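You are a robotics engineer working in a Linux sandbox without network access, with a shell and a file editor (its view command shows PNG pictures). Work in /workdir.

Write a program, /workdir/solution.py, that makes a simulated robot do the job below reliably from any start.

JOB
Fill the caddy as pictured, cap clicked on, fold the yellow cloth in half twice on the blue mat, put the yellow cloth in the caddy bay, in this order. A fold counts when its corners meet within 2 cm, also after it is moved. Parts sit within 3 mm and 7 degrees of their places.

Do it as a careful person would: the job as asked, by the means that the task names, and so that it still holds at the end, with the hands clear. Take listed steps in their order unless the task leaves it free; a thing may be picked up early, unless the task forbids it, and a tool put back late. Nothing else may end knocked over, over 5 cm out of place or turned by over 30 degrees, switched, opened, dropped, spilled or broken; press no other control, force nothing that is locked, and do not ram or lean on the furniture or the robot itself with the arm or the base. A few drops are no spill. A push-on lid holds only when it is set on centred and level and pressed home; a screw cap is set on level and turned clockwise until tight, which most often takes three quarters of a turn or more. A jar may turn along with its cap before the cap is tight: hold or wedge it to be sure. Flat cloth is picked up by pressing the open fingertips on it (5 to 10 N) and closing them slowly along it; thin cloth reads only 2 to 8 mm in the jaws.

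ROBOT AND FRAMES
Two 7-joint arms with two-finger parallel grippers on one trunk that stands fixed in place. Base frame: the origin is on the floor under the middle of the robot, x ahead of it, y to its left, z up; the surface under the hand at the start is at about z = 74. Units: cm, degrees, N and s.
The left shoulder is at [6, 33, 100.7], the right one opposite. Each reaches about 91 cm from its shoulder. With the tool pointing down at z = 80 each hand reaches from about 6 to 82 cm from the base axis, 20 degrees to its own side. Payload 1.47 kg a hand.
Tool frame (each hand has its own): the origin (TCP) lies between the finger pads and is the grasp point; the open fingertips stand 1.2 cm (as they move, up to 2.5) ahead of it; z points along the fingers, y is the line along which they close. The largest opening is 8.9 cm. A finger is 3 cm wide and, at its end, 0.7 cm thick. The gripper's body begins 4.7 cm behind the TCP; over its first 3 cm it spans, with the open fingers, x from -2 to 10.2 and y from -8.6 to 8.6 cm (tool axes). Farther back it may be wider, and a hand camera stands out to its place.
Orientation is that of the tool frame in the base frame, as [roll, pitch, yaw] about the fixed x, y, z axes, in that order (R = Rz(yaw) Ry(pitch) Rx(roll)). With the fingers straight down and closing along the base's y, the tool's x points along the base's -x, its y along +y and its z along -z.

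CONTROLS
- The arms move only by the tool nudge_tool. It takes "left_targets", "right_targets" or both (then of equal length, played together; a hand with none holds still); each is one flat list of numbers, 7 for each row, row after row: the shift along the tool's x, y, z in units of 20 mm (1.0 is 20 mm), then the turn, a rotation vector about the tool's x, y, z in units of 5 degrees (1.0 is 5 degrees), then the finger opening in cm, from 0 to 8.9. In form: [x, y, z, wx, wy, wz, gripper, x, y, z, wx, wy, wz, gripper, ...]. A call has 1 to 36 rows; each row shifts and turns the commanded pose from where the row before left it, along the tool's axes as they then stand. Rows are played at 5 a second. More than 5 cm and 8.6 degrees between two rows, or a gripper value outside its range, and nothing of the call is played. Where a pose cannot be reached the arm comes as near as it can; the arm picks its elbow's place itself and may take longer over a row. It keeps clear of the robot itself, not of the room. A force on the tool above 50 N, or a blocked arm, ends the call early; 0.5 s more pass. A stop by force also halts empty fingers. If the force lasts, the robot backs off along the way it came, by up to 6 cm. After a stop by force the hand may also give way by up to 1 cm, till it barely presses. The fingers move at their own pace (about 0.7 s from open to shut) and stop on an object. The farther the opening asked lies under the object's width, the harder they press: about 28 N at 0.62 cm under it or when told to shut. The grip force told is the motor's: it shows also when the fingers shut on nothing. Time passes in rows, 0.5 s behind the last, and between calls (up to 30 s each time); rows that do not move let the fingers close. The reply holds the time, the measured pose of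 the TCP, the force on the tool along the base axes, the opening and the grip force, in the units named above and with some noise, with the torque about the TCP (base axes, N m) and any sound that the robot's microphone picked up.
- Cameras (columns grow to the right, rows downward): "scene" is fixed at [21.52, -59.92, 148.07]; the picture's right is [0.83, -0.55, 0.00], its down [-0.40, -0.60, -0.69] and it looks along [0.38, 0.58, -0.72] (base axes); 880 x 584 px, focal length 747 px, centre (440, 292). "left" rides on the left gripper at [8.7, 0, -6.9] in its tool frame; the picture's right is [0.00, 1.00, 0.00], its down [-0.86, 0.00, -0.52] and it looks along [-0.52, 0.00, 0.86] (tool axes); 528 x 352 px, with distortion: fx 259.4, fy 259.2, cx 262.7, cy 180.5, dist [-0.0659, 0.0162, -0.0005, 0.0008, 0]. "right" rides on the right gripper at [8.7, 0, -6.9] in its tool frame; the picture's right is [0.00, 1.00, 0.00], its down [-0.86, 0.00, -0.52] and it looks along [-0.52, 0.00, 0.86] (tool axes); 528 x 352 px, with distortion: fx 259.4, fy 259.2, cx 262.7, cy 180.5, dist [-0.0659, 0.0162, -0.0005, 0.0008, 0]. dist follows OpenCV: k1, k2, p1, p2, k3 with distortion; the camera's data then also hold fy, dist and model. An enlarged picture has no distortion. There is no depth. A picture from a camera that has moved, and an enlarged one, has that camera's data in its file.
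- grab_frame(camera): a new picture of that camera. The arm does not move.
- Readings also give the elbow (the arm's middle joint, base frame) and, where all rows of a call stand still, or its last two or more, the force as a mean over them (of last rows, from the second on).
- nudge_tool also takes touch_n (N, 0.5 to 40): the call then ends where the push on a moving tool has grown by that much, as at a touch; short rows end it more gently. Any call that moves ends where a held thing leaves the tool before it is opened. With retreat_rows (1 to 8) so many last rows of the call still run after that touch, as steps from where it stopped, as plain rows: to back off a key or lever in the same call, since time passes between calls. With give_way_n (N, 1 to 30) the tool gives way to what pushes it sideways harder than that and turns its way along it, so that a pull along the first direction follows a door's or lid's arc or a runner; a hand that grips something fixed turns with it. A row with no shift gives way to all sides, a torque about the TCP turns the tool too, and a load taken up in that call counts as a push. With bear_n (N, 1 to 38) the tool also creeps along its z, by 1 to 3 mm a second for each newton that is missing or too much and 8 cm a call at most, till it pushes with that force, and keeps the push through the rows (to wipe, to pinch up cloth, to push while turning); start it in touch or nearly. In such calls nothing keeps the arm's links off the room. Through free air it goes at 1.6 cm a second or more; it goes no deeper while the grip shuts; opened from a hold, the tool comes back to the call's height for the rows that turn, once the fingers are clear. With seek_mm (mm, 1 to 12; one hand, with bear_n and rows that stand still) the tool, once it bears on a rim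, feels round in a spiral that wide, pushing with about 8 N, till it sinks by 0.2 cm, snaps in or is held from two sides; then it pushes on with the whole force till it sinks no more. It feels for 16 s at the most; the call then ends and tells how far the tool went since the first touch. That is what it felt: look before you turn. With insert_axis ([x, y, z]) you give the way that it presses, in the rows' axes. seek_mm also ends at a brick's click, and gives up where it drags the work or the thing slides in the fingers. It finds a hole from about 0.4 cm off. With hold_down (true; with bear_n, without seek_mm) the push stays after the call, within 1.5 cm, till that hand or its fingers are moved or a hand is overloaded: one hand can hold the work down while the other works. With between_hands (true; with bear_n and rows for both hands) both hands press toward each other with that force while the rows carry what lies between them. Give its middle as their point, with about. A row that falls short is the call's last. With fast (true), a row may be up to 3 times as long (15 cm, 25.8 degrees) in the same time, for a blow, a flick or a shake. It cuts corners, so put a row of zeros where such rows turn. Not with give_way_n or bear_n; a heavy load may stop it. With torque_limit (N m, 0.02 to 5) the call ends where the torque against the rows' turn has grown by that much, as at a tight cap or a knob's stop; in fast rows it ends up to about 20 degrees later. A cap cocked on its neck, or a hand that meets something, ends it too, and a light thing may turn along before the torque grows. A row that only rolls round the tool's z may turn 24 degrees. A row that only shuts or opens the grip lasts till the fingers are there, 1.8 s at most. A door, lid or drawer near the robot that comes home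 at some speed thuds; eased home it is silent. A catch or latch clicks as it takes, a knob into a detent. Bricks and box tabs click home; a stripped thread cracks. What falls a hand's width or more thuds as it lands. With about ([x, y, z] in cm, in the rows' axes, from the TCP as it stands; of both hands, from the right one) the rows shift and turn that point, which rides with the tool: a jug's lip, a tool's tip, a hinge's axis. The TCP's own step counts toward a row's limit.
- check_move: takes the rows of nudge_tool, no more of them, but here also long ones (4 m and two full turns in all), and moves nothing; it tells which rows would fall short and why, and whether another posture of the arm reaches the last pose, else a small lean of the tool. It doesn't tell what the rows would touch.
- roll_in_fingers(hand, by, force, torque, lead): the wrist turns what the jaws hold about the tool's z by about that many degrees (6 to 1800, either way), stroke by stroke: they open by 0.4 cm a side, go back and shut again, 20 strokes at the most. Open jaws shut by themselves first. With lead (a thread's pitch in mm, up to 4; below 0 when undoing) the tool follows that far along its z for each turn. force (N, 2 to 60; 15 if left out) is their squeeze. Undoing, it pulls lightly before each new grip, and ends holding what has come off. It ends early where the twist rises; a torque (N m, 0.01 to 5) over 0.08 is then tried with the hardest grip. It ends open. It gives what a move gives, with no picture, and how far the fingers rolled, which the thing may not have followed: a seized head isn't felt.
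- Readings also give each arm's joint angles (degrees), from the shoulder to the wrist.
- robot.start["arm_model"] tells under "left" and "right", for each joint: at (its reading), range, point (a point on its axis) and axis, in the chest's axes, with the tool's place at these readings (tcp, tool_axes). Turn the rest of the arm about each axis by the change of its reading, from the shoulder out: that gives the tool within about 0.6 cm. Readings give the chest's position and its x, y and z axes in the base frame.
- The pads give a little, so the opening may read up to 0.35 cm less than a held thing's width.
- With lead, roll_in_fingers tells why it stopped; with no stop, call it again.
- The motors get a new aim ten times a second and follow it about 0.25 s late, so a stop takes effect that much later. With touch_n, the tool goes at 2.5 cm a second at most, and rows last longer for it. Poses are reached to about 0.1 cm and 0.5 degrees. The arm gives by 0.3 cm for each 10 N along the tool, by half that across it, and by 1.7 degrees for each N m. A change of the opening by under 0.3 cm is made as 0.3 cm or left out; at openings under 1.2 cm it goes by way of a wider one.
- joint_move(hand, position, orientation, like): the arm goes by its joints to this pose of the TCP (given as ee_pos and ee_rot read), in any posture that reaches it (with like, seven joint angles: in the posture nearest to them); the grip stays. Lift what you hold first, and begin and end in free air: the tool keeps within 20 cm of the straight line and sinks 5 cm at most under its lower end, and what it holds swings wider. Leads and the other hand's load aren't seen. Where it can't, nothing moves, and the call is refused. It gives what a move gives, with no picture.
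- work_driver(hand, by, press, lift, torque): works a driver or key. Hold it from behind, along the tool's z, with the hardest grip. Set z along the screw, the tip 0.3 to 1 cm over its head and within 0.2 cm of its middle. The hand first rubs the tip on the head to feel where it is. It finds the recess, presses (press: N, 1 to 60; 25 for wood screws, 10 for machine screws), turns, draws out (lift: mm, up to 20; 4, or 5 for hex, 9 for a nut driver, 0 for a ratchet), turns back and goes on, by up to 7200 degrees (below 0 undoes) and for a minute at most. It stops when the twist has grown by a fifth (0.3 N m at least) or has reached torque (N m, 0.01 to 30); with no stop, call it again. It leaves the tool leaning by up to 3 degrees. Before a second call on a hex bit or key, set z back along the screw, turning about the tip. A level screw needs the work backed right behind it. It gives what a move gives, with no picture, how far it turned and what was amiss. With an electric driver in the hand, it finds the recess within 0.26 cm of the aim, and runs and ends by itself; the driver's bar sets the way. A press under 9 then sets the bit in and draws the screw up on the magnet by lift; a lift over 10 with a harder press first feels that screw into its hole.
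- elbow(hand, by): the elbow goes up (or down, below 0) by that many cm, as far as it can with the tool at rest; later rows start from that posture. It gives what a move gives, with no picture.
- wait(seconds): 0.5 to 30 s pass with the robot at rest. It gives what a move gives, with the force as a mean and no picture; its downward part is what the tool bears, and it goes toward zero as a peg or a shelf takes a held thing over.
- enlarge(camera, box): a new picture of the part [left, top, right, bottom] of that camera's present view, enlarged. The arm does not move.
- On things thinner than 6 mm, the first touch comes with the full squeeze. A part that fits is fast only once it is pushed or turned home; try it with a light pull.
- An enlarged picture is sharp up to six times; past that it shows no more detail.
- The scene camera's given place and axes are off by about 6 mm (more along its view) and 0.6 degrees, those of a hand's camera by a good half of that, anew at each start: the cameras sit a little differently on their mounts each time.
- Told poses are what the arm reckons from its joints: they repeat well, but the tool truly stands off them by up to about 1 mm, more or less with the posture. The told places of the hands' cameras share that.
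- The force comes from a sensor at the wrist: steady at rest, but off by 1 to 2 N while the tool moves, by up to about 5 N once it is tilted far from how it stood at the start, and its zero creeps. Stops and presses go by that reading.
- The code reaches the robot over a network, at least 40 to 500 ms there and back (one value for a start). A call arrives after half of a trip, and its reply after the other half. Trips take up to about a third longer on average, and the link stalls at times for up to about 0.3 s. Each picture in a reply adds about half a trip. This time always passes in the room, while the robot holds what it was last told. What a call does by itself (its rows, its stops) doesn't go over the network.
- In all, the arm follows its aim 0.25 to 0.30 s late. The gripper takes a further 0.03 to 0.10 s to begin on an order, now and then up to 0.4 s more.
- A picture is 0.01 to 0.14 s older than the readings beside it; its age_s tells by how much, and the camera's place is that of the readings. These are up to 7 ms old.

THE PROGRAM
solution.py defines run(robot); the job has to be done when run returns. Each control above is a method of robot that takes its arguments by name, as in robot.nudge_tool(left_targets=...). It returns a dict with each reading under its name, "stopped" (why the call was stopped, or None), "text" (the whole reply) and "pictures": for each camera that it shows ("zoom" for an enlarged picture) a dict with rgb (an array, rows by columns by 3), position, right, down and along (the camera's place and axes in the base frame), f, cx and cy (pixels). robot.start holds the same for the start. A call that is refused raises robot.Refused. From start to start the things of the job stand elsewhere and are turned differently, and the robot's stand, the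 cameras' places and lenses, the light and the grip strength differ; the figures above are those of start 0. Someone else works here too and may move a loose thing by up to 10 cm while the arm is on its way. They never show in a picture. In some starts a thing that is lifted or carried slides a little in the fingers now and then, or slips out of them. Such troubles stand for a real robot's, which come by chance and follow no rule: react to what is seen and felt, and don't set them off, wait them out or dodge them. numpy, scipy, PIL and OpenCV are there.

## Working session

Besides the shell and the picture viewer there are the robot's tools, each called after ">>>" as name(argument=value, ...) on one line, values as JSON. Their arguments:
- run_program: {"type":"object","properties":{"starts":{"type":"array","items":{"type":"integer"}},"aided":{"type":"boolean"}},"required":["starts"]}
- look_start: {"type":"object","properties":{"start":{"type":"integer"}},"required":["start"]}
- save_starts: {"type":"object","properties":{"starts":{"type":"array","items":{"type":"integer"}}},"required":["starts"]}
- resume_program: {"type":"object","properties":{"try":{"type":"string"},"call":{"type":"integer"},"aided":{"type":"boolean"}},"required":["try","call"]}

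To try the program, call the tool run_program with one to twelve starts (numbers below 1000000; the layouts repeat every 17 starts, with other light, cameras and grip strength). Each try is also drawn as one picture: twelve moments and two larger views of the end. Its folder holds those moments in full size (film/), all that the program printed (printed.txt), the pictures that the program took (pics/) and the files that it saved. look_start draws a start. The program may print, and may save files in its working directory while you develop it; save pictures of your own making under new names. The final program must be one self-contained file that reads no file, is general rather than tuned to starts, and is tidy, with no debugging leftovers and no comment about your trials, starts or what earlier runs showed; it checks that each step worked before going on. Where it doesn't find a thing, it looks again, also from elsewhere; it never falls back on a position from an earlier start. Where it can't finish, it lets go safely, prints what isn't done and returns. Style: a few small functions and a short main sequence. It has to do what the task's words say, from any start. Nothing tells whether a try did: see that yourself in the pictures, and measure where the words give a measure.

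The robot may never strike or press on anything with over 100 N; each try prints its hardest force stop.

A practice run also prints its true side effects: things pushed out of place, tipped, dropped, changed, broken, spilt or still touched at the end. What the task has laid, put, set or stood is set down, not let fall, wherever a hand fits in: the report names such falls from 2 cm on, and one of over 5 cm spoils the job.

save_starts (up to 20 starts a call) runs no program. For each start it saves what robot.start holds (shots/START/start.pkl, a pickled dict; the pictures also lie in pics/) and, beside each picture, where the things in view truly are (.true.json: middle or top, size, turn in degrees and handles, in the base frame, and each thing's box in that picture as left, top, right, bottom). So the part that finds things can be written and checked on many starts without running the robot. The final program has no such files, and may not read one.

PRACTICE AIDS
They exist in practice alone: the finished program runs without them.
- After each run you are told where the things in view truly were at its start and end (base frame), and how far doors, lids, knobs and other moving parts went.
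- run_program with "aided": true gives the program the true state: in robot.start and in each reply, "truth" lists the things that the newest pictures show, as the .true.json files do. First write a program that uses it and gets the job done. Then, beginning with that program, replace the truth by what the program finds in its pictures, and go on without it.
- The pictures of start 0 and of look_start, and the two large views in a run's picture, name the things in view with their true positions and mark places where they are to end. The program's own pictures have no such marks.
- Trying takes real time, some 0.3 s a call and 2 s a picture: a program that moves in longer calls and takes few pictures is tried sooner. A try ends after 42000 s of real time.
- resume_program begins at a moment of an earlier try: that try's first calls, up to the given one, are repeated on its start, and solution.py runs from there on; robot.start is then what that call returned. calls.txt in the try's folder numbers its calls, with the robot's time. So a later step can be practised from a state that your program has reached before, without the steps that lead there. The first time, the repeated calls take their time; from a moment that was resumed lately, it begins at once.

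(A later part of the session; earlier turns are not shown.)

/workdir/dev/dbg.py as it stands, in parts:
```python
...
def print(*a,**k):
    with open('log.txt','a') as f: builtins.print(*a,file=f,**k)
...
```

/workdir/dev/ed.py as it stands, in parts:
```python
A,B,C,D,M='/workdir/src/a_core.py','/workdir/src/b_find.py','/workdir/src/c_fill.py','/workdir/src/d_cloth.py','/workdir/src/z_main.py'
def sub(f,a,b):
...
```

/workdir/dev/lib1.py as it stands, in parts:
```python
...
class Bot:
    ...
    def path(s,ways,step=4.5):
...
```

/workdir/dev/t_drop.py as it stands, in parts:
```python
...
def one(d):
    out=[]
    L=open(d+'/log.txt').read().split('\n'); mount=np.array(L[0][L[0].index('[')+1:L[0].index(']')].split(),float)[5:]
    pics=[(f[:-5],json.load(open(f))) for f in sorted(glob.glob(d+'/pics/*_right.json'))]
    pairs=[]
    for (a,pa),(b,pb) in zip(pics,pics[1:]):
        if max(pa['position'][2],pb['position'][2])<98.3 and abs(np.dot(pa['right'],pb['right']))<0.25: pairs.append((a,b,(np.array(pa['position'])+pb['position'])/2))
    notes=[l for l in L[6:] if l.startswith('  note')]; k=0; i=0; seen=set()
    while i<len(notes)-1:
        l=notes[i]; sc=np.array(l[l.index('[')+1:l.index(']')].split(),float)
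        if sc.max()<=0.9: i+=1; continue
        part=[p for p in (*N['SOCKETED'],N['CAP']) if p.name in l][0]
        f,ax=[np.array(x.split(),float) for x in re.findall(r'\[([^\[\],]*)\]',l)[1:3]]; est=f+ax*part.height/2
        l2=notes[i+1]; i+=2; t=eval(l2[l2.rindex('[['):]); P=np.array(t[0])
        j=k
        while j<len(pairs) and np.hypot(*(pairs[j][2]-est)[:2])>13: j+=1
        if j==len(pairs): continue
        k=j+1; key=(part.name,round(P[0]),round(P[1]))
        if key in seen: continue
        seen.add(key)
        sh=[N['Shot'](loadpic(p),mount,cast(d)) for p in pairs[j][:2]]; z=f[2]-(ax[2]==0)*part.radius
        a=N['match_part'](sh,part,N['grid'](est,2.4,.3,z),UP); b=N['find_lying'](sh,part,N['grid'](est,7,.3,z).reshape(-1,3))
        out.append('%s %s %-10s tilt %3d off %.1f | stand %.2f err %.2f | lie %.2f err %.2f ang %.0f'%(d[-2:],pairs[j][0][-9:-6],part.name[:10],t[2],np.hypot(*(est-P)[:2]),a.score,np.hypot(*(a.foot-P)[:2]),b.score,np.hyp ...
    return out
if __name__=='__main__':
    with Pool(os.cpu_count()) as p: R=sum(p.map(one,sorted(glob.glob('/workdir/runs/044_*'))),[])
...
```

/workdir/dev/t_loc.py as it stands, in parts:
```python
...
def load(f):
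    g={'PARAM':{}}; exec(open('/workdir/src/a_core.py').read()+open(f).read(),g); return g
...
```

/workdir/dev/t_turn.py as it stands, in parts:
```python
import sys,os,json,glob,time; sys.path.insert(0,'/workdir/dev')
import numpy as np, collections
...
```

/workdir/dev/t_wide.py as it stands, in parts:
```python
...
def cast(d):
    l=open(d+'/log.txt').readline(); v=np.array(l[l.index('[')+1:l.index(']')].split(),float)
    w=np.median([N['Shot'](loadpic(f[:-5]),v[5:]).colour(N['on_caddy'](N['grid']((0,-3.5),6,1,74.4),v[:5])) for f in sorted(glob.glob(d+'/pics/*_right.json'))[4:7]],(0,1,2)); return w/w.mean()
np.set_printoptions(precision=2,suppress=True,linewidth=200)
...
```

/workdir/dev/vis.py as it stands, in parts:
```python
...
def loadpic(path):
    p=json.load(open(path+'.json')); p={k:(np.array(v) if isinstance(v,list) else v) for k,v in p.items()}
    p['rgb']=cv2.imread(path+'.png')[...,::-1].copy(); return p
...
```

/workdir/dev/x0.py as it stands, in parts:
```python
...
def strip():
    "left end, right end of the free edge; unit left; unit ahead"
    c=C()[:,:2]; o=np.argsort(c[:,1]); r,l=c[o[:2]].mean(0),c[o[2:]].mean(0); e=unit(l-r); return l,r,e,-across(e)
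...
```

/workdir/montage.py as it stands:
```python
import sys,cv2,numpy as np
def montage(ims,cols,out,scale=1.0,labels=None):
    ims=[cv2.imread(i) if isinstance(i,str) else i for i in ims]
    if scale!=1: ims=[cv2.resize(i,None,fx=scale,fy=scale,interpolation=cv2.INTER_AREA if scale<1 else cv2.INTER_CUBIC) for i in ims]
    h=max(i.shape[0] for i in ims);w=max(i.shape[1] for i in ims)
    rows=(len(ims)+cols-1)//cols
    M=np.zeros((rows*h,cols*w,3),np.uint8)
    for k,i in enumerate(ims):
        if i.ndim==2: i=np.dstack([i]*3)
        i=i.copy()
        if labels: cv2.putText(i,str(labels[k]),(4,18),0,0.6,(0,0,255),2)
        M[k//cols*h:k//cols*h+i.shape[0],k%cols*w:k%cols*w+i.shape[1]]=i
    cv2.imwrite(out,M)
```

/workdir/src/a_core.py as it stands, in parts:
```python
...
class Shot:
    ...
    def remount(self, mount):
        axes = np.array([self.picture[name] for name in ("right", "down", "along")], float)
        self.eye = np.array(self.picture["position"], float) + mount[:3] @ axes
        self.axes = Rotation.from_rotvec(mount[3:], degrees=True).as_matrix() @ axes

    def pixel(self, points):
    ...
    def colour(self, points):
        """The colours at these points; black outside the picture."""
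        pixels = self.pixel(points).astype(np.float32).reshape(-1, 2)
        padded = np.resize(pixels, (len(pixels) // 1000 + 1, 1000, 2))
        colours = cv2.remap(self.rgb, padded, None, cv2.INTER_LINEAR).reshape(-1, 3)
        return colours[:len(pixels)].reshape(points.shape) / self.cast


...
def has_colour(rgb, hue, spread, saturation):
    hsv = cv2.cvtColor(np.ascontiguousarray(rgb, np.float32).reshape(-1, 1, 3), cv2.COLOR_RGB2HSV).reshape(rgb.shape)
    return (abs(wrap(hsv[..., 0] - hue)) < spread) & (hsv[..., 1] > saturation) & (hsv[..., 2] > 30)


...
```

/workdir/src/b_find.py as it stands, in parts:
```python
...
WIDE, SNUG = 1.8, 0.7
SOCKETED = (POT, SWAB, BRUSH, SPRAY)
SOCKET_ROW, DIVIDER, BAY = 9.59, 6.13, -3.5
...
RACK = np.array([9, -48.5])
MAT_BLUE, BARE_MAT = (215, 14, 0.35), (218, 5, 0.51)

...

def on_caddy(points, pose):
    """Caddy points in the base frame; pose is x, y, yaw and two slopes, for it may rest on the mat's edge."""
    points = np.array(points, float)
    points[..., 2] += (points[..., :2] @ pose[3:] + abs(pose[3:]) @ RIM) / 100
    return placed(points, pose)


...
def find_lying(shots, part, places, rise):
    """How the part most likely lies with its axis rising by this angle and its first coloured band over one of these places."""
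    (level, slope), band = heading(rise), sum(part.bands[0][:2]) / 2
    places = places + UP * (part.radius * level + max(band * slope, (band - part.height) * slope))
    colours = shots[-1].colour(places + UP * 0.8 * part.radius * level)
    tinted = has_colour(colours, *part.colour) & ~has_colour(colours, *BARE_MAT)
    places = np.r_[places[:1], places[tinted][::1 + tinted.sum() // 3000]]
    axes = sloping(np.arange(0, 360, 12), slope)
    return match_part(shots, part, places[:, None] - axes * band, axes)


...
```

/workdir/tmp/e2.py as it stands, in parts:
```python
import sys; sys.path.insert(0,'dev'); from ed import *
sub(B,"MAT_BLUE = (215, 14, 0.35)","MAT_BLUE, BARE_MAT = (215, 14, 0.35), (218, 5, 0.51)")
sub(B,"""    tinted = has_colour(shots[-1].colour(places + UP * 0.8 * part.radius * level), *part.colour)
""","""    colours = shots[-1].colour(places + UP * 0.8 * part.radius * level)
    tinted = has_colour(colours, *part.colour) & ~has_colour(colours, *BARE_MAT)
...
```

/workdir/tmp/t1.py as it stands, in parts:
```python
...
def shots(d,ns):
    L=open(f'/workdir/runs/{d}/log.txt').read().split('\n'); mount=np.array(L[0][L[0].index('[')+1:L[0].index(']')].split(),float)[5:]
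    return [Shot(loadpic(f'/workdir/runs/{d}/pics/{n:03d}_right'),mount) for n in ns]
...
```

```bash
cd /workdir; cat > dev/fl.sh <<'E'
#!/bin/bash
# fl.sh run start: compact fill log
sed -n '7,/FILLED/p' /workdir/runs/$1_start$2/log.txt | python3 -c "
import sys,re
for l in sys.stdin:
    l=l.strip()
    l=re.sub(r'np.float64|array|Grasp|point=|score=|lean=|opening=[\d.]+','',l); l=re.sub(r'(\d\.\d\d)\d+',r'\1',l)
    if l.startswith('note'):
        m=re.match(r'note (\w+) (\w+) \[(.*?)\] (.*)',l); s=[float(x) for x in m[3].split()]; l='n%d %.2f@%d s%.2f %s'%(len(s),max(s),s.index(max(s)),s[0],re.sub(r'(\d\.\d)\d',r'\1',m[4]))
    elif l.startswith('STAND'): l='STAND '+' '.join(l.split()[3:4])+' '+re.sub(r'(\d\.\d)\d',r'\1',l[l.index('('):])
    elif l.startswith(('PLAN','SEATED','held','MAT','WAY','press','down')) or 'snap' in l: continue
    elif l.startswith('OVER'): l=' '.join(l.split()[:2])
    print(re.sub(r' +',' ',re.sub(r'[][(),]',' ',l))[:${3:-135}])
"
E
chmod +x dev/fl.sh; for s in 0 2 8 11 12 16; do echo "== $s: $(grep -E '^(OK|END|DROP)' runs/047_start$s/log.txt | sed -E 's/(putty|tube|dust|screen|spray cap)/\1/; s/Stuck//' | cut -c1-70 | tr '\n' ';')"; done; grep -h WAY runs/047_start{0,11}/log.txt | head -12; grep -h OVER runs/047_*/log.txt | awk '{print $2, $(NF-1)}' | tr -d ']' | sort | awk '{k=$1" "($2>92?"high":"low"); c[k]++} END{for(k in c) print k,c[k]}'
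```

```text
== 0: DROP putty pot 2 [-11.38   1.6 ];OK putty pot 115.2;DROP swab tube 2 [  6.42 -13.76];END swab tube ('the swab tube is not in its place') [[37.9, -4.1, 1.3];DROP dust brush 3 [-11.32  -2.84];OK dust brush 679.5;DROP screen spray 2 [ -8.31 -13.49];OK screen spray 895.2;ENDS 395.5384 198.82773 [0. 0. 1.];DROP spray cap 10 [-9.83  7.71];ENDS 165.74446 118.867294 [ 0.32 -0.2   0.93];ENDS 156.5668 211.54208 [ 0.26 -0.27  0.93];ENDS 198.26395 180.33203 [ 0.45 -0.42  0.79];END spray cap ('the spray cap is not in its place') [[-139.4, -83.2, 1;
== 2: DROP putty pot 10 [ 8.49 10.42];OK putty pot 212.1;DROP swab tube 10 [ 1.8  10.41];OK swab tube 398.9;DROP dust brush 10 [-2.24 11.72];OK dust brush 482.9;DROP screen spray 8 [-7.4  12.41];OK screen spray 637.2;ENDS 384.5517 254.4808 [0. 0. 1.];DROP spray cap 9 [-8.06 13.18];ENDS 83.157326 196.69356 [0. 0. 1.];ENDS 303.61737 232.75061 [0. 0. 1.];ENDS 316.85663 247.88217 [0. 0. 1.];ENDS 302.4762 248.19037 [0. 0. 1.];ENDS 302.4873 251.39622 [0. 0. 1.];ENDS 300.19287 247.24127 [0. 0. 1.];ENDS 283.46777 244.97147 [0. 0. 1.];ENDS 275.596 253.41818 [0. 0. 1.];ENDS 337.03552 257.18024 [0. 0. 1.];END spray cap ('the spray cap is not in its place') [[50.1, -14.0, 75.;
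== 8: DROP putty pot 10 [7.35 8.76];OK putty pot 143.1;DROP swab tube 8 [ 6.98 12.24];OK swab tube 304.5;DROP dust brush 10 [-0.77 11.13];OK dust brush 460.8;DROP screen spray 9 [-4.38 14.47];OK screen spray 617.9;ENDS 384.2199 278.625 [0. 0. 1.];DROP spray cap 9 [-6.87 11.56];ENDS 349.5724 628.09357 [0. 0. 1.];ENDS 359.7917 382.39532 [ 0.28 -0.96  0.  ];ENDS 328.59427 392.89655 [0. 0. 1.];END spray cap ('there is no room for the hand at the spray cap') [[86.;
== 11: DROP putty pot 0 [ -5.99 -17.31];OK putty pot 132.1;DROP swab tube 10 [1.11 7.  ];OK swab tube 391.7;DROP dust brush 10 [-2.09  7.24];OK dust brush 482.2;DROP screen spray 10 [-6.34  6.67];OK screen spray 571.5;ENDS 385.33087 181.6542 [0. 0. 1.];DROP spray cap 10 [-5.78  7.14];ENDS 275.34845 196.97879 [0. 0. 1.];OK spray cap 668.0;
== 12: DROP putty pot 2 [-10.82   0.16];OK putty pot 127.0;DROP swab tube 6 [ 0.13 -4.88];OK swab tube 306.5;DROP dust brush 7 [-6.  -0.4];OK dust brush 400.0;DROP screen spray 7 [-7.72 -1.99];OK screen spray 497.8;ENDS 396.3577 226.57442 [0. 0. 1.];DROP spray cap 9 [-8.65  3.79];ENDS 36.691376 146.67958 [0. 0. 1.];ENDS 385.11884 257.30307 [0. 0. 1.];ENDS 374.93173 254.99213 [0. 0. 1.];ENDS 359.5763 238.38483 [0. 0. 1.];ENDS 370.27063 263.9041 [0. 0. 1.];ENDS 387.589 275.13806 [0. 0. 1.];ENDS 382.39755 268.0495 [0. 0. 1.];ENDS 366.16925 257.7498 [0. 0. 1.];ENDS 344.3909 246.37033 [0. 0. 1.];END spray cap ('the spray cap is not in its place') [[53.0, -36.9, 75.;
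== 16: DROP putty pot 10 [4.42 8.9 ];OK putty pot 119.9;DROP swab tube 9 [-1.83  6.34];OK swab tube 204.3;DROP dust brush 7 [-9.61  3.32];OK dust brush 289.4;DROP screen spray 8 [-9.65  1.29];OK screen spray 399.2;ENDS 311.99738 200.71475 [0. 0. 1.];ENDS 369.05792 244.81819 [0. 0. 1.];DROP spray cap 8 [-8.32  1.71];ENDS 267.89093 208.29605 [0. 0. 1.];ENDS 263.3672 231.44885 [0. 0. 1.];ENDS 244.73694 196.16214 [0. 0. 1.];ENDS 254.92953 199.35144 [0. 0. 1.];ENDS 273.70306 204.40945 [0. 0. 1.];ENDS 280.04144 325.42548 [0.98 0.17 0.07];ENDS 333.5172 270.85953 [0. 0. 1.];ENDS 321.04883 235.48676 [0. 0. 1.];END spray cap ('the spray cap is not in its place') [[50.6, -28.4, 75.;
WAY [9.1 9.1 9.2 9.2 9.3 9.3 9.3 9.3 9.3 9.3 9.3 9.3 9.3]
WAY [9.2 9.2 9.2 9.2 9.2 9.3 9.3 9.3 9.3 9.3 9.3 9.3 9.3]
WAY [11.9 11.9 11.9 11.9 11.9 11.9 11.9 11.9 11.9 12.1 12.1 12.1 12.1]
WAY [6.6 6.7 6.7 6.7 6.6 6.6 6.6 6.8 6.8 6.9 6.9 6.9 6.6]
WAY [7.  7.  7.  6.9 6.9 6.9 6.8 6.8 6.8 6.8 6.7 6.7 6.7]
WAY [ 7.7  8.9  9.6 10.6 11.1 11.6 12.1 12.4 12.5 12.5 12.5 12.5 12.3]
WAY [18.3 18.3 17.2 13.  13.  13.  13.  13.  13.  13.  13.  13.  13. ]
WAY [18.3 18.3 17.6 13.  13.  13.  13.  13.  13.1 13.1 13.1 13.1 13.1]
WAY [10.7 10.7 10.7 10.7 10.7 10.7 10.7 10.7 10.8 10.8 10.8 10.8 10.8]
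WAY [7.6 7.6 7.6 7.6 7.6 7.6 7.6 7.6 7.6 7.6 7.6 7.6 7.6]
WAY [ 8.4  8.9  9.4  9.7 10.  10.1 10.2 10.2 10.2 10.1  9.9  9.7  9.3]
WAY [ 8.4  8.9  9.4  9.7 10.  10.1 10.2 10.2 10.2 10.1  9.9  9.7  9.3]
True high 68
True low 51
False low 2
False high 1
```

```bash
cd /workdir; dev/fl.sh 047 0 | head -120
```

```text
n1 1.30@0 s1.30 38.6 -13.1 74. 0. 0. 1. 38.6 -13.2 76.1 -60.0 0 
n1 1.30@0 s1.30 38.6 -13.2 74. 0. 0. 1. 38.6 -13.2 76.1 -60.0 0 
DROP putty pot 2 -11.38 1.6 
UPSET dropped 46.16 -8.77 83.16 42.4 -12.4 76.1 -67.0 0 
n1 1.30@0 s1.30 42.4 -12.4 74. 0. 0. 1. 42.4 -12.4 76.1 -67.0 0 
n1 1.30@0 s1.30 42.4 -12.4 74. 0. 0. 1. 42.4 -12.4 76.1 -67.0 0 
OVER True
OK putty pot 115.2
n1 1.10@0 s1.10 66.5 -30.1 74. 0. 0. 1. 66.6 -30.2 78.0 61.0 0 
n1 1.18@0 s1.18 66.6 -30.1 74. 0. 0. 1. 66.6 -30.2 78.0 61.0 0 
DROP swab tube 2 6.42 -13.76 
UPSET dropped 63.03 -20.14 85.92 60.5 -29.2 75.3 83.0 90 
n1 1.15@0 s1.15 60.7 -29.1 74. 0. 0. 1. 60.5 -29.2 75.3 83.0 90 
n21 1.25@1 s0.61 64.5 -29.8 75.3 -0.9 0.1 0. 60.5 -29.2 75.3 83.0 90 
STAND 0 1.1 60.2 -29.2 76.7 yaw=-7.7 0. -0. 1.0 45.2 8.2 76.8 yaw=20.0 0. 0. 
set down -0.06 0.04 0.1 2.48
n14 1.23@8 s0.64 49.0 10.4 75.4 -0.9 -0.3 0. 45.1 9.0 75.4 110.0 90 
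n21 1.23@1 s0.66 49.1 10.4 75.9 -0.9 -0.3 -0.0 45.1 9.0 75.4 110.0 90 
STAND 0 1.0 46.5 9.4 77.2 yaw=20.5 0. 0. 1.0 42.7 6. 76.8 yaw=59.9 -2. -3.4 
set down 0.02 0.04 0.51 2.43
n7 1.29@1 s0.96 43.8 8.3 75.4 -0.4 -0.8 0. 42.0 4.7 75.4 150.0 90 
n21 1.28@1 s0.00 43.9 8.3 75.4 -0.5 -0.8 0. 42.0 4.7 75.4 150.0 90 
STAND 90 0.5 39.9 1.2 76.8 yaw=59.9 30. 51.9 0.9 60.7 -29.1 82.1 yaw=40.0 -22.9 -19.2 
!! 278.1 stopped in row 10 right hand : the held thing left the tool; the commanded pose is now the measured one
UPSET stopped in row 10 right hand : the held thing left the tool; the commanded pose is now the measured one 45.19 -6.42 84.45 37.5 -2
!! 280.4 heard: thud thudTraceback (most recent call last):
  File "<string>", line 7, in <module>
    m=re.match(r'note (\w+) (\w+) \[(.*?)\] (.*)',l); s=[float(x) for x in m[3].split()]; l='n%d %.2f@%d s%.2f %s'%(len(s),max(s),s.index(max(s)),s[0],re.sub(r'(\d\.\d)\d',r'\1',m[4]))
                                                                           ~^^^
TypeError: 'NoneType' object is not subscriptable
```

```bash
cd /workdir; sed -i "s/for l in sys.stdin:/for l in re.sub(r'\\\\n (?=[01]\\\\.)',' ',sys.stdin.read()).split('\\\\n'):/" dev/fl.sh; for s in 0 2 12; do echo "== $s"; dev/fl.sh 047 $s 125 | sed -n '/DROP spray cap/,$p' | grep -v "OVER" | head -24; done
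```

```text
== 0
== 2
DROP spray cap 9 -8.06 13.18 
!! 660.1 heard: thud
UPSET dropped 59.94 -34.48 89.59 61.2 -38.3 75.4 -82.0 180 
n1 1.27@0 s1.27 61.1 -38.3 74. 0. 0. 1. 61.2 -38.3 75.4 -82.0 180 
n1 1.26@0 s1.26 61.1 -38.3 74. 0. 0. 1. 61.2 -38.3 75.4 -82.0 180 
ENDS 83.15 196.69 0. 0. 1. 
STAND 0 0.5 61.1 -39.5 77.2 yaw=-90.0 -0. 30. 0.7 49.7 -16.1 76.5 yaw=59.9 30. 51.9 
set down 0.07 -0.09 -0.03 2.55
n7 1.28@1 s1.05 49.6 -15.7 75.3 0.5 0.8 0. 50.5 -14.5 75.3 150.0 90 
n21 1.08@0 s1.08 50.2 -14.7 74. 0. 0. 1. 50.5 -14.5 75.3 150.0 90 
ENDS 303.61 232.75 0. 0. 1. 
seek 0.18 0.02 2.18 None 774.2
seek 0.22 0.09 2.18 None 797.0
seek 0.27 0.08 2.16 None 821.0
seek 0.08 -0.02 2.18 None 843.8
seek 0.19 -0. 2.16 None 870.2
set down -0.38 -0.22 -0.05 2.55
n1 1.29@0 s1.29 49.6 -15.2 74. 0. 0. 1. 49.8 -15.1 75.3 141.0 90 
n1 1.15@0 s1.15 49.7 -15.2 74. 0. 0. 1. 49.8 -15.1 75.3 141.0 90 
ENDS 316.85 247.88 0. 0. 1. 
seek 0.11 0.02 2.23 None 942.1
seek 0.21 0.03 2.27 None 964.8
seek 0.16 -0. 2.25 None 988.9
seek 0.12 0.03 2.24 None 1011.6
== 12
DROP spray cap 9 -8.65 3.79 
UPSET dropped 57.41 -6.92 89.74 46.3 -13.4 75.4 58.0 180 
n1 1.21@0 s1.21 46.4 -13.5 74. 0. 0. 1. 46.3 -13.4 75.4 58.0 180 
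n1 1.25@0 s1.25 46.3 -13.4 74. 0. 0. 1. 46.3 -13.4 75.4 58.0 180 
ENDS 36.69 146.67 0. 0. 1. 
STAND 0 0.8 46.5 -12.2 77.1 yaw=80.0 -5.2 -29.5 0.6 52.7 -36.8 76.5 yaw=60.0 30. 51.9 
set down 0.09 -0.07 0.04 2.55
n1 1.25@0 s1.25 53.5 -35.5 74. 0. 0. 1. 53.5 -35.4 75.3 -30.0 90 
n1 1.10@0 s1.10 53.4 -35.6 74. 0. 0. 1. 53.5 -35.4 75.3 -30.0 90 
ENDS 385.11 257.30 0. 0. 1. 
UPSET the part is not in the fingers 53.55 -35.66 77.36 53.6 -35.6 75.3 -33.0 89 
n1 1.16@0 s1.16 53.6 -35.6 74. 0. 0. 1. 53.5 -35.6 75.3 -31.0 90 
n1 1.09@0 s1.09 53.4 -35.7 74. 0. 0. 1. 53.5 -35.6 75.3 -31.0 90 
ENDS 374.93 254.99 0. 0. 1. 
UPSET the part is not in the fingers 53.49 -35.78 77.29 53.6 -35.7 75.3 -35.0 90 
n1 1.29@0 s1.29 53.6 -35.7 74. 0. 0. 1. 53.5 -35.7 75.3 -33.0 90 
n1 1.10@0 s1.10 53.4 -35.8 74. 0. 0. 1. 53.5 -35.7 75.3 -33.0 90 
ENDS 359.57 238.38 0. 0. 1. 
seek 0.16 0.13 2.43 None 724.5
seek -0.01 0.02 2.44 None 747.6
seek 0.2 0.15 2.44 None 772.3
seek 0.21 0.12 2.43 None 795.5
seek 0.15 0.04 2.43 None 820.8
set down 0.42 -0.18 0.03 2.55Traceback (most recent call last):
  File "<string>", line 7, in <module>
    m=re.match(r'note (\w+) (\w+) \[(.*?)\] (.*)',l); s=[float(x) for x in m[3].split()]; l='n%d %.2f@%d s%.2f %s'%(len(s),max(s),s.index(max(s)),s[0],re.sub(r'(\d\.\d)\d',r'\1',m[4]))
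                                                                           ~^^^
TypeError: 'NoneType' object is not subscriptable
```

```bash
cd /workdir; cat > dev/pairs4.py <<'E'
import sys,glob,re,json,os,pickle; sys.path.insert(0,'/workdir/dev')
from vis import *
N={}; exec(open('/workdir/src/a_core.py').read()+open('/workdir/src/b_find.py').read(),N)
def cases(d):
    t=re.sub(r'\n (?=[01]\.)',' ',open(d+'/log.txt').read()); L=t.split('\n'); v=np.array(L[0][L[0].index('[')+1:L[0].index(']')].split(),float)
    pics=[(f[:-5],json.load(open(f))) for f in sorted(glob.glob(d+'/pics/*_right.json'))]
    w=np.median([N['Shot'](loadpic(f),v[5:]).colour(N['on_caddy'](N['grid']((0,-3.5),6,1,74.4),v[:5])) for f,_ in pics[4:7]],(0,1,2)); w=w/w.mean()
    pairs=[(a,b,(np.array(pa['position'])+pb['position'])/2) for (a,pa),(b,pb) in zip(pics,pics[1:]) if max(pa['position'][2],pb['position'][2])<99.3 and min(pa['position'][2],pb['position'][2])>94 and abs(np.dot(pa['right'],pb['right']))<0.25]
    notes=[l for l in L[6:] if l.startswith('  note')]; k=i=0; out=[]; seen=set()
    while i<len(notes)-1:
        l=notes[i]; sc=np.array(l[l.index('[')+1:l.index(']')].split(),float)
        if sc.max()<=0.9: i+=1; continue
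        part=[p for p in (*N['SOCKETED'],N['CAP']) if p.name in l][0]
        f,ax=[np.array(x.split(),float) for x in re.findall(r'\[([^\[\],]*)\]',l)[1:3]]; est=f+ax*part.height/2
        l2=notes[i+1]; i+=2; tr=eval(l2[l2.rindex('[['):]); j=k
        while j<len(pairs) and np.hypot(*(pairs[j][2]-est)[:2])>13: j+=1
        if j==len(pairs): continue
        k=j+1; key=(part.name,round(tr[0][0]),round(tr[0][1]),tr[2]//10)
        if key in seen or np.hypot(*(est-tr[0])[:2])>6: continue
        seen.add(key); out.append(dict(run=d[-11:],pics=pairs[j][:2],mount=v[5:],cast=w,caddy=v[:5],part=part.name,est=est,P=np.array(tr[0]),yaw=tr[1],tilt=tr[2]))
    return out
if __name__=='__main__':
    R=sum((cases(d) for r in sys.argv[1:] for d in sorted(glob.glob(f'/workdir/runs/{r}_*'))),[]); pickle.dump(R,open('/workdir/tmp/cases.pkl','wb'))
    import collections; print(collections.Counter((c['part'][:8],'up' if c['tilt']<8 else 'lie' if abs(c['tilt']-90)<4 else 'inv' if c['tilt']>170 else 'lean') for c in R))
E
python3 dev/pairs4.py 044 046 047; python3 - <<'E'
import sys,pickle; sys.path.insert(0,'/workdir/dev'); sys.path.insert(0,'/workdir')
from pairs4 import *
from montage import montage
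R=[c for c in pickle.load(open('/workdir/tmp/cases.pkl','rb')) if c['part']=='spray cap' and '047' in c['pics'][0] and c['tilt']>8]
ims=[];lab=[]
for c in R[:15]:
    for p in c['pics']:
        s=N['Shot'](loadpic(p),c['mount']); u,v=s.pixel(c['P']).astype(int); im=cv2.copyMakeBorder(cv2.imread(p+'.png'),50,50,50,50,0)[v+20:v+80,u+20:u+80]
        ims.append(cv2.resize(im,(168,168),interpolation=cv2.INTER_CUBIC)); lab.append(c['run'][-2:]+' t%d'%c['tilt'])
montage(ims,8,'/workdir/tmp/m.png',1,lab); print(len(R))
E
```

```text
Traceback (most recent call last):
  File "/workdir/dev/pairs4.py", line 23, in <module>
    R=sum((cases(d) for r in sys.argv[1:] for d in sorted(glob.glob(f'/workdir/runs/{r}_*'))),[]); pickle.dump(R,open('/workdir/tmp/cases.pkl','wb'))
  File "/workdir/dev/pairs4.py", line 23, in <genexpr>
    R=sum((cases(d) for r in sys.argv[1:] for d in sorted(glob.glob(f'/workdir/runs/{r}_*'))),[]); pickle.dump(R,open('/workdir/tmp/cases.pkl','wb'))
           ~~~~~^^^
  File "/workdir/dev/pairs4.py", line 11, in cases
    l=notes[i]; sc=np.array(l[l.index('[')+1:l.index(']')].split(),float)
                                             ~~~~~~~^^^^^
ValueError: substring not found
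Traceback (most recent call last):
  File "<stdin>", line 4, in <module>
FileNotFoundError: [Errno 2] No such file or directory: '/workdir/tmp/cases.pkl'
```

View /workdir/tmp/m.png

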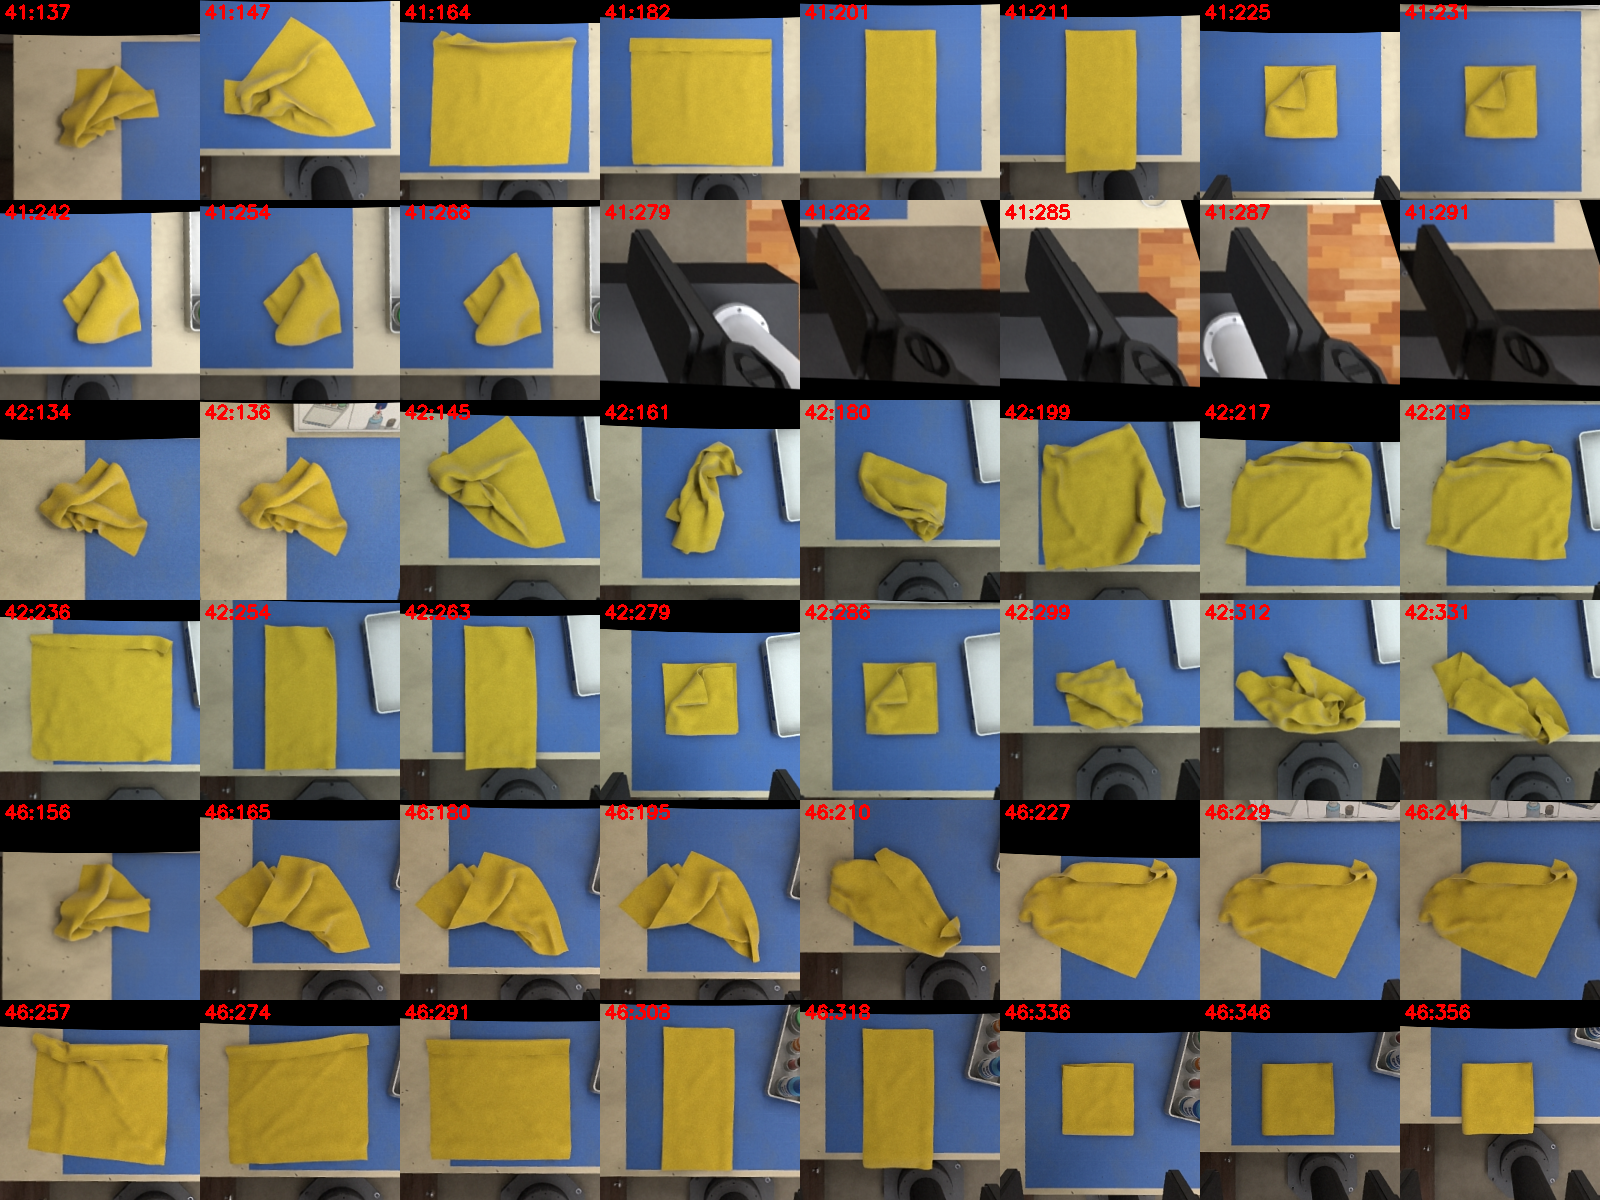

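```bash
cd /workdir; grep -n -A1 "^  note" runs/047_start0/log.txt | grep -vE "note.*\].*\]" | grep -A1 note | head -3 | cut -c1-200; sed -i "s/re.sub(r'\\\\n (?=\[01\]\\\\.)',' ',/re.sub(r'\\\\n +(?=[-0-9])',' ',/" dev/pairs4.py dev/fl.sh; grep -c "0-9\])" dev/pairs4.py dev/fl.sh; python3 dev/pairs4.py 044 046 047 && cat > tmp/caps.py <<'E'
import sys,pickle; sys.path.insert(0,'/workdir/dev'); sys.path.insert(0,'/workdir')
from pairs4 import *
from montage import montage
R=[c for c in pickle.load(open('/workdir/tmp/cases.pkl','rb')) if c['part']=='spray cap' and '047' in c['pics'][0] and c['tilt']>8]
ims=[];lab=[]
for c in R[:12]:
    for p in c['pics']:
        s=N['Shot'](loadpic(p),c['mount']); u,v=s.pixel(c['P']).astype(int); im=cv2.copyMakeBorder(cv2.imread(p+'.png'),50,50,50,50,0)[v+20:v+80,u+20:u+80]
        ims.append(cv2.resize(im,(144,144),interpolation=cv2.INTER_CUBIC)); lab.append(c['run'][-2:]+' t%d'%c['tilt'])
montage(ims,8,'/workdir/tmp/c.png',1,lab); print(len(R))
E
python3 tmp/caps.py
```

```text
63:  note swab tube [ 0.56  0.73  0.62  0.68  0.71  0.65  0.68  0.    0.   -0.04 -0.04 -0.04 -0.04 -0.04  0.64  0.87  0.82  0.87  0.78  0.83  0.84  0.49  0.47  0.52  0.55  0.5   0.49  0.75  0.    0.  
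64-  0.84  0.56  0.58  0.81  0.66  0.55  0.73  0.74] [35.62  5.2  81.3 ] [-0.21  0.53 -0.82] [[37.9, -4.1, 1.3], 98.0, 90]
66:  note swab tube [ 0.    0.   -0.04 -0.04 -0.04 -0.04 -0.04  0.67  0.87  0.8   0.88  0.77  0.84  0.84  0.53  0.56  0.51  0.57  0.55  0.52  0.75  0.    0.   -0.04 -0.04 -0.04 -0.04 -0.04  0.67  0.74
dev/pairs4.py:1
dev/fl.sh:1
Counter({('putty po', 'up'): 48, ('screen s', 'up'): 41, ('dust bru', 'up'): 40, ('swab tub', 'up'): 38, ('spray ca', 'lie'): 23, ('spray ca', 'up'): 21, ('swab tub', 'lie'): 20, ('dust bru', 'lie'): 17, ('screen s', 'lie'): 16, ('spray ca', 'inv'): 8, ('putty po', 'lie'): 4, ('swab tub', 'lean'): 2, ('putty po', 'lean'): 2, ('screen s', 'lean'): 1, ('dust bru', 'lean'): 1})
15
```

View /workdir/tmp/c.png

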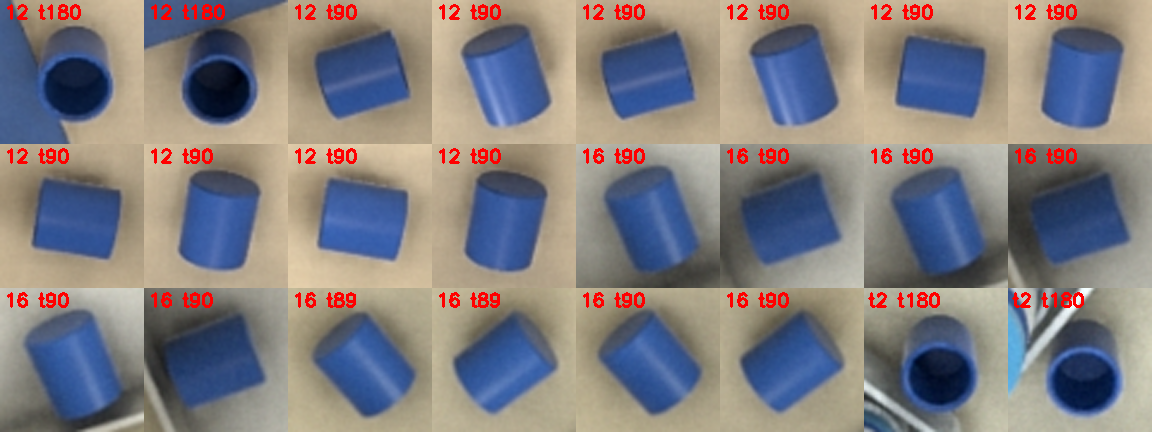

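```bash
cd /workdir; cat > dev/t_cls.py <<'E'
import sys,pickle,time; sys.path.insert(0,'/workdir/dev')
from pairs4 import *
from multiprocessing import Pool
UP=N['UP']; PARTS={p.name:p for p in (*N['SOCKETED'],N['CAP'])}
def places(c,half):
    f=N['grid'](c['est'],half,.3,74.).reshape(-1,3); f[(abs(N['seen_from'](c['caddy'],f))<N['RIM']).all(1),2]=74.4; return f
def one(c):
    part=PARTS[c['part']]; sh=[N['Shot'](loadpic(p),c['mount'],c['cast']) for p in c['pics']]; t=time.time()
    S=[N['match_part'](sh,part,places(c,2.4),UP)]+N['find_fallen'](sh,part,places(c,7),range(-60,80,8))
    out=[]
    for s in S:
        m=N['model_of'](part,0,s.axis[2]<0.7)
        out.append(dict(s=tuple(s),e={mg:np.array([N['edge_steps'](x,s.foot[None],s.axis[None],m,mg)[0] for x in sh]) for mg in (0.06,0.1,0.14,0.2)}))
    return dict(c,hyp=out,t=time.time()-t)
if __name__=='__main__':
    R=pickle.load(open('/workdir/tmp/cases.pkl','rb')); R=[c for i,c in enumerate(R) if c['tilt']>8 or c['part']=='spray cap' or i%4==0]
    with Pool(2) as p: R=p.map(one,R,1)
    pickle.dump(R,open('/workdir/tmp/cls.pkl','wb')); print(len(R),np.mean([c['t'] for c in R]))
E
OMP_NUM_THREADS=1 timeout 570 python3 dev/t_cls.py
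```

```text
160 2.0732681661844254
```

```bash
cd /workdir; cat > tmp/cl2.py <<'E'
import pickle,numpy as np,collections
np.set_printoptions(precision=2,suppress=True,linewidth=200)
R=pickle.load(open('/workdir/tmp/cls.pkl','rb')); H={'putty pot':4.2,'swab tube':8,'dust brush':8.8,'screen spray':10.6,'spray cap':2.8}
def rise(h): return np.degrees(np.arcsin(h['s'][2][2]))
def err(c,h):
    _,f,a=h['s']; mid=f+a*H[c['part']]/2; e=abs(rise(h)-(90-c['tilt']))
    if c['part']=='spray cap': e=min(e,abs(-rise(h)-(90-c['tilt'])))
    return np.linalg.norm(mid-c['P']),e
def base(h,k): return h['s'][0]+0.04*(k>1)-np.minimum(h['e'][0.2]/0.4,1).mean() if h['s'][0]>0.2 else -9
V={'now':lambda e:np.minimum(e[0.2]/0.4,1).mean(),
 'm.1/.3':lambda e:np.minimum(e[0.1]/0.3,1).mean(),'m.1/.4':lambda e:np.minimum(e[0.1]/0.4,1).mean(),'m.06/.25':lambda e:np.minimum(e[0.06]/0.25,1).mean(),
 'mix':lambda e:(np.minimum(e[0.2]/0.4,1).mean()+np.minimum(e[0.06]/0.25,1).mean())/2,'sqrt.06':lambda e:np.sqrt(e[0.06]).mean()*1.5}
for n,f in V.items():
  for pen in (0.04,0.1):
    bad=[];mar=[];sc=[]
    for c in R:
        S=np.array([f(h['e'])+base(h,k)-pen*(k>1) for k,h in enumerate(c['hyp'])]); E=np.array([err(c,h) for h in c['hyp']]); ok=(E[:,0]<0.6)&(E[:,1]<10); k=S.argmax()
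        if not ok[k]: bad.append('%s/%s/t%d:%d(%.1f,%d)'%(c['run'][-2:],c['part'][-4:],c['tilt'],k,*E[k]))
        else: sc.append(S[k]); mar.append(S[k]-S[E[:,1]>30].max())
    print(n,pen,len(bad),'score',np.percentile(sc,[0,5,50]),'margin',np.percentile(mar,[0,5,20]),' '.join(bad) if len(bad)<9 or n=='now' and pen==0.04 else '')
E
python3 tmp/cl2.py
```

```text
now 0.04 16 score [0.99 1.09 1.23] margin [0.01 0.06 0.17] 19/ cap/t90:15(0.4,36) 19/ cap/t90:12(0.1,12) 20/ cap/t90:15(0.4,36) 12/ cap/t90:0(0.3,90) 12/ cap/t90:0(0.2,90) 12/ cap/t90:0(0.2,90) 12/ cap/t90:0(0.2,90) 12/ cap/t90:0(0.2,90) 16/ cap/t90:0(0.1,90) 16/ cap/t90:0(0.1,90) 16/ cap/t89:0(0.4,89) 16/ cap/t90:0(0.4,90) t2/tube/t90:9(0.7,12) t2/ cap/t90:0(0.4,90) t2/ cap/t90:0(0.2,90) t8/ cap/t90:0(0.1,90)
now 0.1 13 score [0.99 1.04 1.23] margin [0.01 0.07 0.2 ] 
m.1/.3 0.04 17 score [0.99 1.04 1.2 ] margin [0.03 0.08 0.24] 
m.1/.3 0.1 15 score [0.94 1.02 1.2 ] margin [0.01 0.12 0.26] 
m.1/.4 0.04 16 score [0.89 0.95 1.17] margin [0.01 0.08 0.26] 
m.1/.4 0.1 15 score [0.85 0.94 1.16] margin [0.02 0.13 0.29] 
m.06/.25 0.04 17 score [0.91 0.98 1.17] margin [0.04 0.11 0.26] 
m.06/.25 0.1 15 score [0.85 0.96 1.17] margin [0.01 0.14 0.29] 
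mix 0.04 16 score [0.96 1.02 1.2 ] margin [0.   0.09 0.22] 
mix 0.1 14 score [0.89 1.01 1.2 ] margin [0.01 0.12 0.25] 
sqrt.06 0.04 18 score [0.88 0.97 1.21] margin [0.02 0.1  0.24] 
sqrt.06 0.1 15 score [0.86 0.96 1.19] margin [0.02 0.14 0.26] 
```

```bash
cd /workdir; python3 - <<'E'
import sys; sys.path.insert(0,'dev'); from ed import *
sub(B,"MAT_BLUE, BARE_MAT = (215, 14, 0.35), (218, 5, 0.51)","MAT_BLUE = (215, 14, 0.35)")
sub(B,"""    colours = shots[-1].colour(places + UP * 0.8 * part.radius * level)
    tinted = has_colour(colours, *part.colour) & ~has_colour(colours, *BARE_MAT)
""","""    tinted = has_colour(shots[-1].colour(places + UP * 0.8 * part.radius * level), *part.colour)
""")
E
OMP_NUM_THREADS=1 timeout 570 python3 dev/t_cls.py; python3 tmp/cl2.py; for s in 0 8; do echo "== $s"; dev/fl.sh 047 $s 125 | sed -n '/DROP spray cap/,$p' | grep -v "OVER" | head -16; done
```

```text
160 4.061266413331031
now 0.04 5 score [0.99 1.09 1.24] margin [0.01 0.06 0.12] 19/ cap/t90:15(0.4,36) 19/ cap/t90:12(0.1,12) 20/ cap/t90:15(0.4,36) 20/ cap/t90:14(0.3,28) t2/tube/t90:9(0.7,12)
now 0.1 0 score [0.99 1.04 1.23] margin [0.01 0.06 0.13] 
m.1/.3 0.04 6 score [0.99 1.06 1.21] margin [0.03 0.1  0.19] 19/ cap/t90:15(0.4,36) 20/ cap/t90:15(0.4,36) 20/ cap/t90:9(0.1,12) 20/ cap/t90:6(0.4,36) 20/ cap/t90:5(0.4,44) t8/rush/t82:18(3.4,51)
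m.1/.3 0.1 3 score [0.92 1.04 1.21] margin [0.02 0.12 0.21] 20/ cap/t90:15(0.4,36) 20/ cap/t90:6(0.4,36) t8/rush/t82:18(3.4,51)
m.1/.4 0.04 5 score [0.89 0.97 1.17] margin [0.01 0.11 0.22] 19/ cap/t90:15(0.4,36) 20/ cap/t90:15(0.4,36) 20/ cap/t90:9(0.1,12) 20/ cap/t90:14(0.3,28) t8/rush/t82:18(3.4,51)
m.1/.4 0.1 3 score [0.81 0.95 1.17] margin [0.02 0.14 0.24] 20/ cap/t90:15(0.4,36) 20/ cap/t90:14(0.3,28) t8/rush/t82:18(3.4,51)
m.06/.25 0.04 6 score [0.91 0.99 1.18] margin [0.06 0.11 0.23] 19/ cap/t90:15(0.4,36) 20/ cap/t90:15(0.4,36) 20/ cap/t90:5(0.4,44) 20/ cap/t90:14(0.3,28) 20/ cap/t90:5(0.4,44) t8/rush/t82:18(3.4,51)
m.06/.25 0.1 3 score [0.82 0.97 1.17] margin [0.   0.14 0.25] 20/ cap/t90:15(0.4,36) 20/ cap/t90:14(0.3,28) t8/rush/t82:18(3.4,51)
mix 0.04 5 score [0.96 1.05 1.21] margin [0.   0.1  0.18] 19/ cap/t90:15(0.4,36) 20/ cap/t90:15(0.4,36) 20/ cap/t90:9(0.1,12) 20/ cap/t90:14(0.3,28) t8/rush/t82:18(3.4,51)
mix 0.1 2 score [0.91 1.02 1.2 ] margin [0.01 0.12 0.18] 20/ cap/t90:14(0.3,28) t8/rush/t82:18(3.4,51)
sqrt.06 0.04 7 score [0.89 0.99 1.21] margin [0.03 0.09 0.21] 19/ cap/t90:9(0.1,12) 20/ cap/t90:15(0.4,36) 20/ cap/t90:9(0.1,12) 20/ cap/t90:8(0.2,20) 20/ cap/t90:9(0.1,12) 12/ cap/t90:12(0.3,12) t8/rush/t82:18(3.4,51)
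sqrt.06 0.1 2 score [0.85 0.96 1.2 ] margin [0.02 0.13 0.22] 20/ cap/t90:8(0.2,20) t8/rush/t82:18(3.4,51)
== 0
DROP spray cap 10 -9.83 7.71 
!! 920.9 heard: thud thud thud thud
UPSET dropped 47.39 -1.26 89.64 -131.0 -79.6 2.4 129.0 73 
n49 1.06@11 s0.88 56.3 6.0 76.4 -0.5 0.6 -0.4 -139.4 -83.2 1.3 -23.0 90 
n21 0.87@20 s0.86 54.8 5.3 74.4 0.2 -0.0 0.9 -139.4 -83.2 1.3 -23.0 90 
n49 1.00@14 s0.94 55.9 5.8 74.1 0. 0. 1. -139.4 -83.2 1.3 -23.0 90 
n21 0.92@19 s0.76 54.5 5.7 74.5 0.3 -0.2 0.9 -139.4 -83.2 1.3 -23.0 90 
ENDS 165.74 118.86 0.32 -0.2 0.93 
STAND 0 0.0 53.3 6.5 78.1 yaw=-31.9 50.8 -31.8 1.2 46.9 -33.6 77.9 yaw=1.2e-14 -8. -0. 
UPSET the part is not in the fingers 53.37 6.47 78.1 -139.4 -83.2 1.3 -23.0 90 
n49 1.07@36 s0.89 45.5 -1.5 75.4 -0.3 0.9 0. -139.4 -83.2 1.3 -23.0 90 
n21 0.85@3 s0.58 46.2 1.6 77.1 -0.4 0.2 -0.8 -139.4 -83.2 1.3 -23.0 90 
n49 0.98@32 s0.84 46.0 -1.5 76.4 -0.6 0.6 -0.4 -139.4 -83.2 1.3 -23.0 90 
n21 0.81@0 s0.81 46.2 1.2 74.4 0. 0. 1. -139.4 -83.2 1.3 -23.0 90 
n49 1.01@1 s0.83 46.0 -2.4 75.4 -0.5 0.8 0. -139.4 -83.2 1.3 -23.0 90 
n21 0.84@1 s0.66 45.3 -4.5 75.4 -1. -0.0 0. -139.4 -83.2 1.3 -23.0 90 
== 8
DROP spray cap 9 -6.87 11.56 
!! 640.7 heard: thud
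UPSET dropped 82.87 -26.71 89.83 86.0 -30.4 75.3 20.0 90 
n1 1.11@0 s1.11 85.8 -30.1 74. 0. 0. 1. 86.0 -30.4 75.3 20.0 90 
n1 1.18@0 s1.18 86.0 -30.4 74. 0. 0. 1. 86.0 -30.4 75.3 20.0 90 
ENDS 349.57 628.09 0. 0. 1. 
ROLL spray cap 0. -1. 0. 0.60 85.48 -31.35 79.89 yaw=40.00 34.47 28.93 
n7 1.22@1 s1.03 85.1 -29.2 75.3 0.3 -0.9 0. 85.7 -30.5 75.3 21.0 90 
n21 1.25@1 s1.19 85.3 -29.1 75.3 0.2 -0.9 0. 85.7 -30.5 75.3 21.0 90 
ENDS 359.79 382.39 0.28 -0.96 0. 
ROLL spray cap 0.96 0.28 0. 0.30 85.63 -31.46 79.23 yaw=40.00 34.47 28.93 
n36 1.08@3 s0.96 86.0 -30.0 74. 0. 0. 1. 86.3 -30.3 75.3 21.0 90 
n1 1.19@0 s1.19 86.4 -30.3 74. 0. 0. 1. 86.3 -30.3 75.3 21.0 90 
ENDS 328.59 392.89 0. 0. 1. 
END spray cap Stuck 'there is no room for the hand at the spray cap' 86.3 -30.3 75.3 21.0 90 
```

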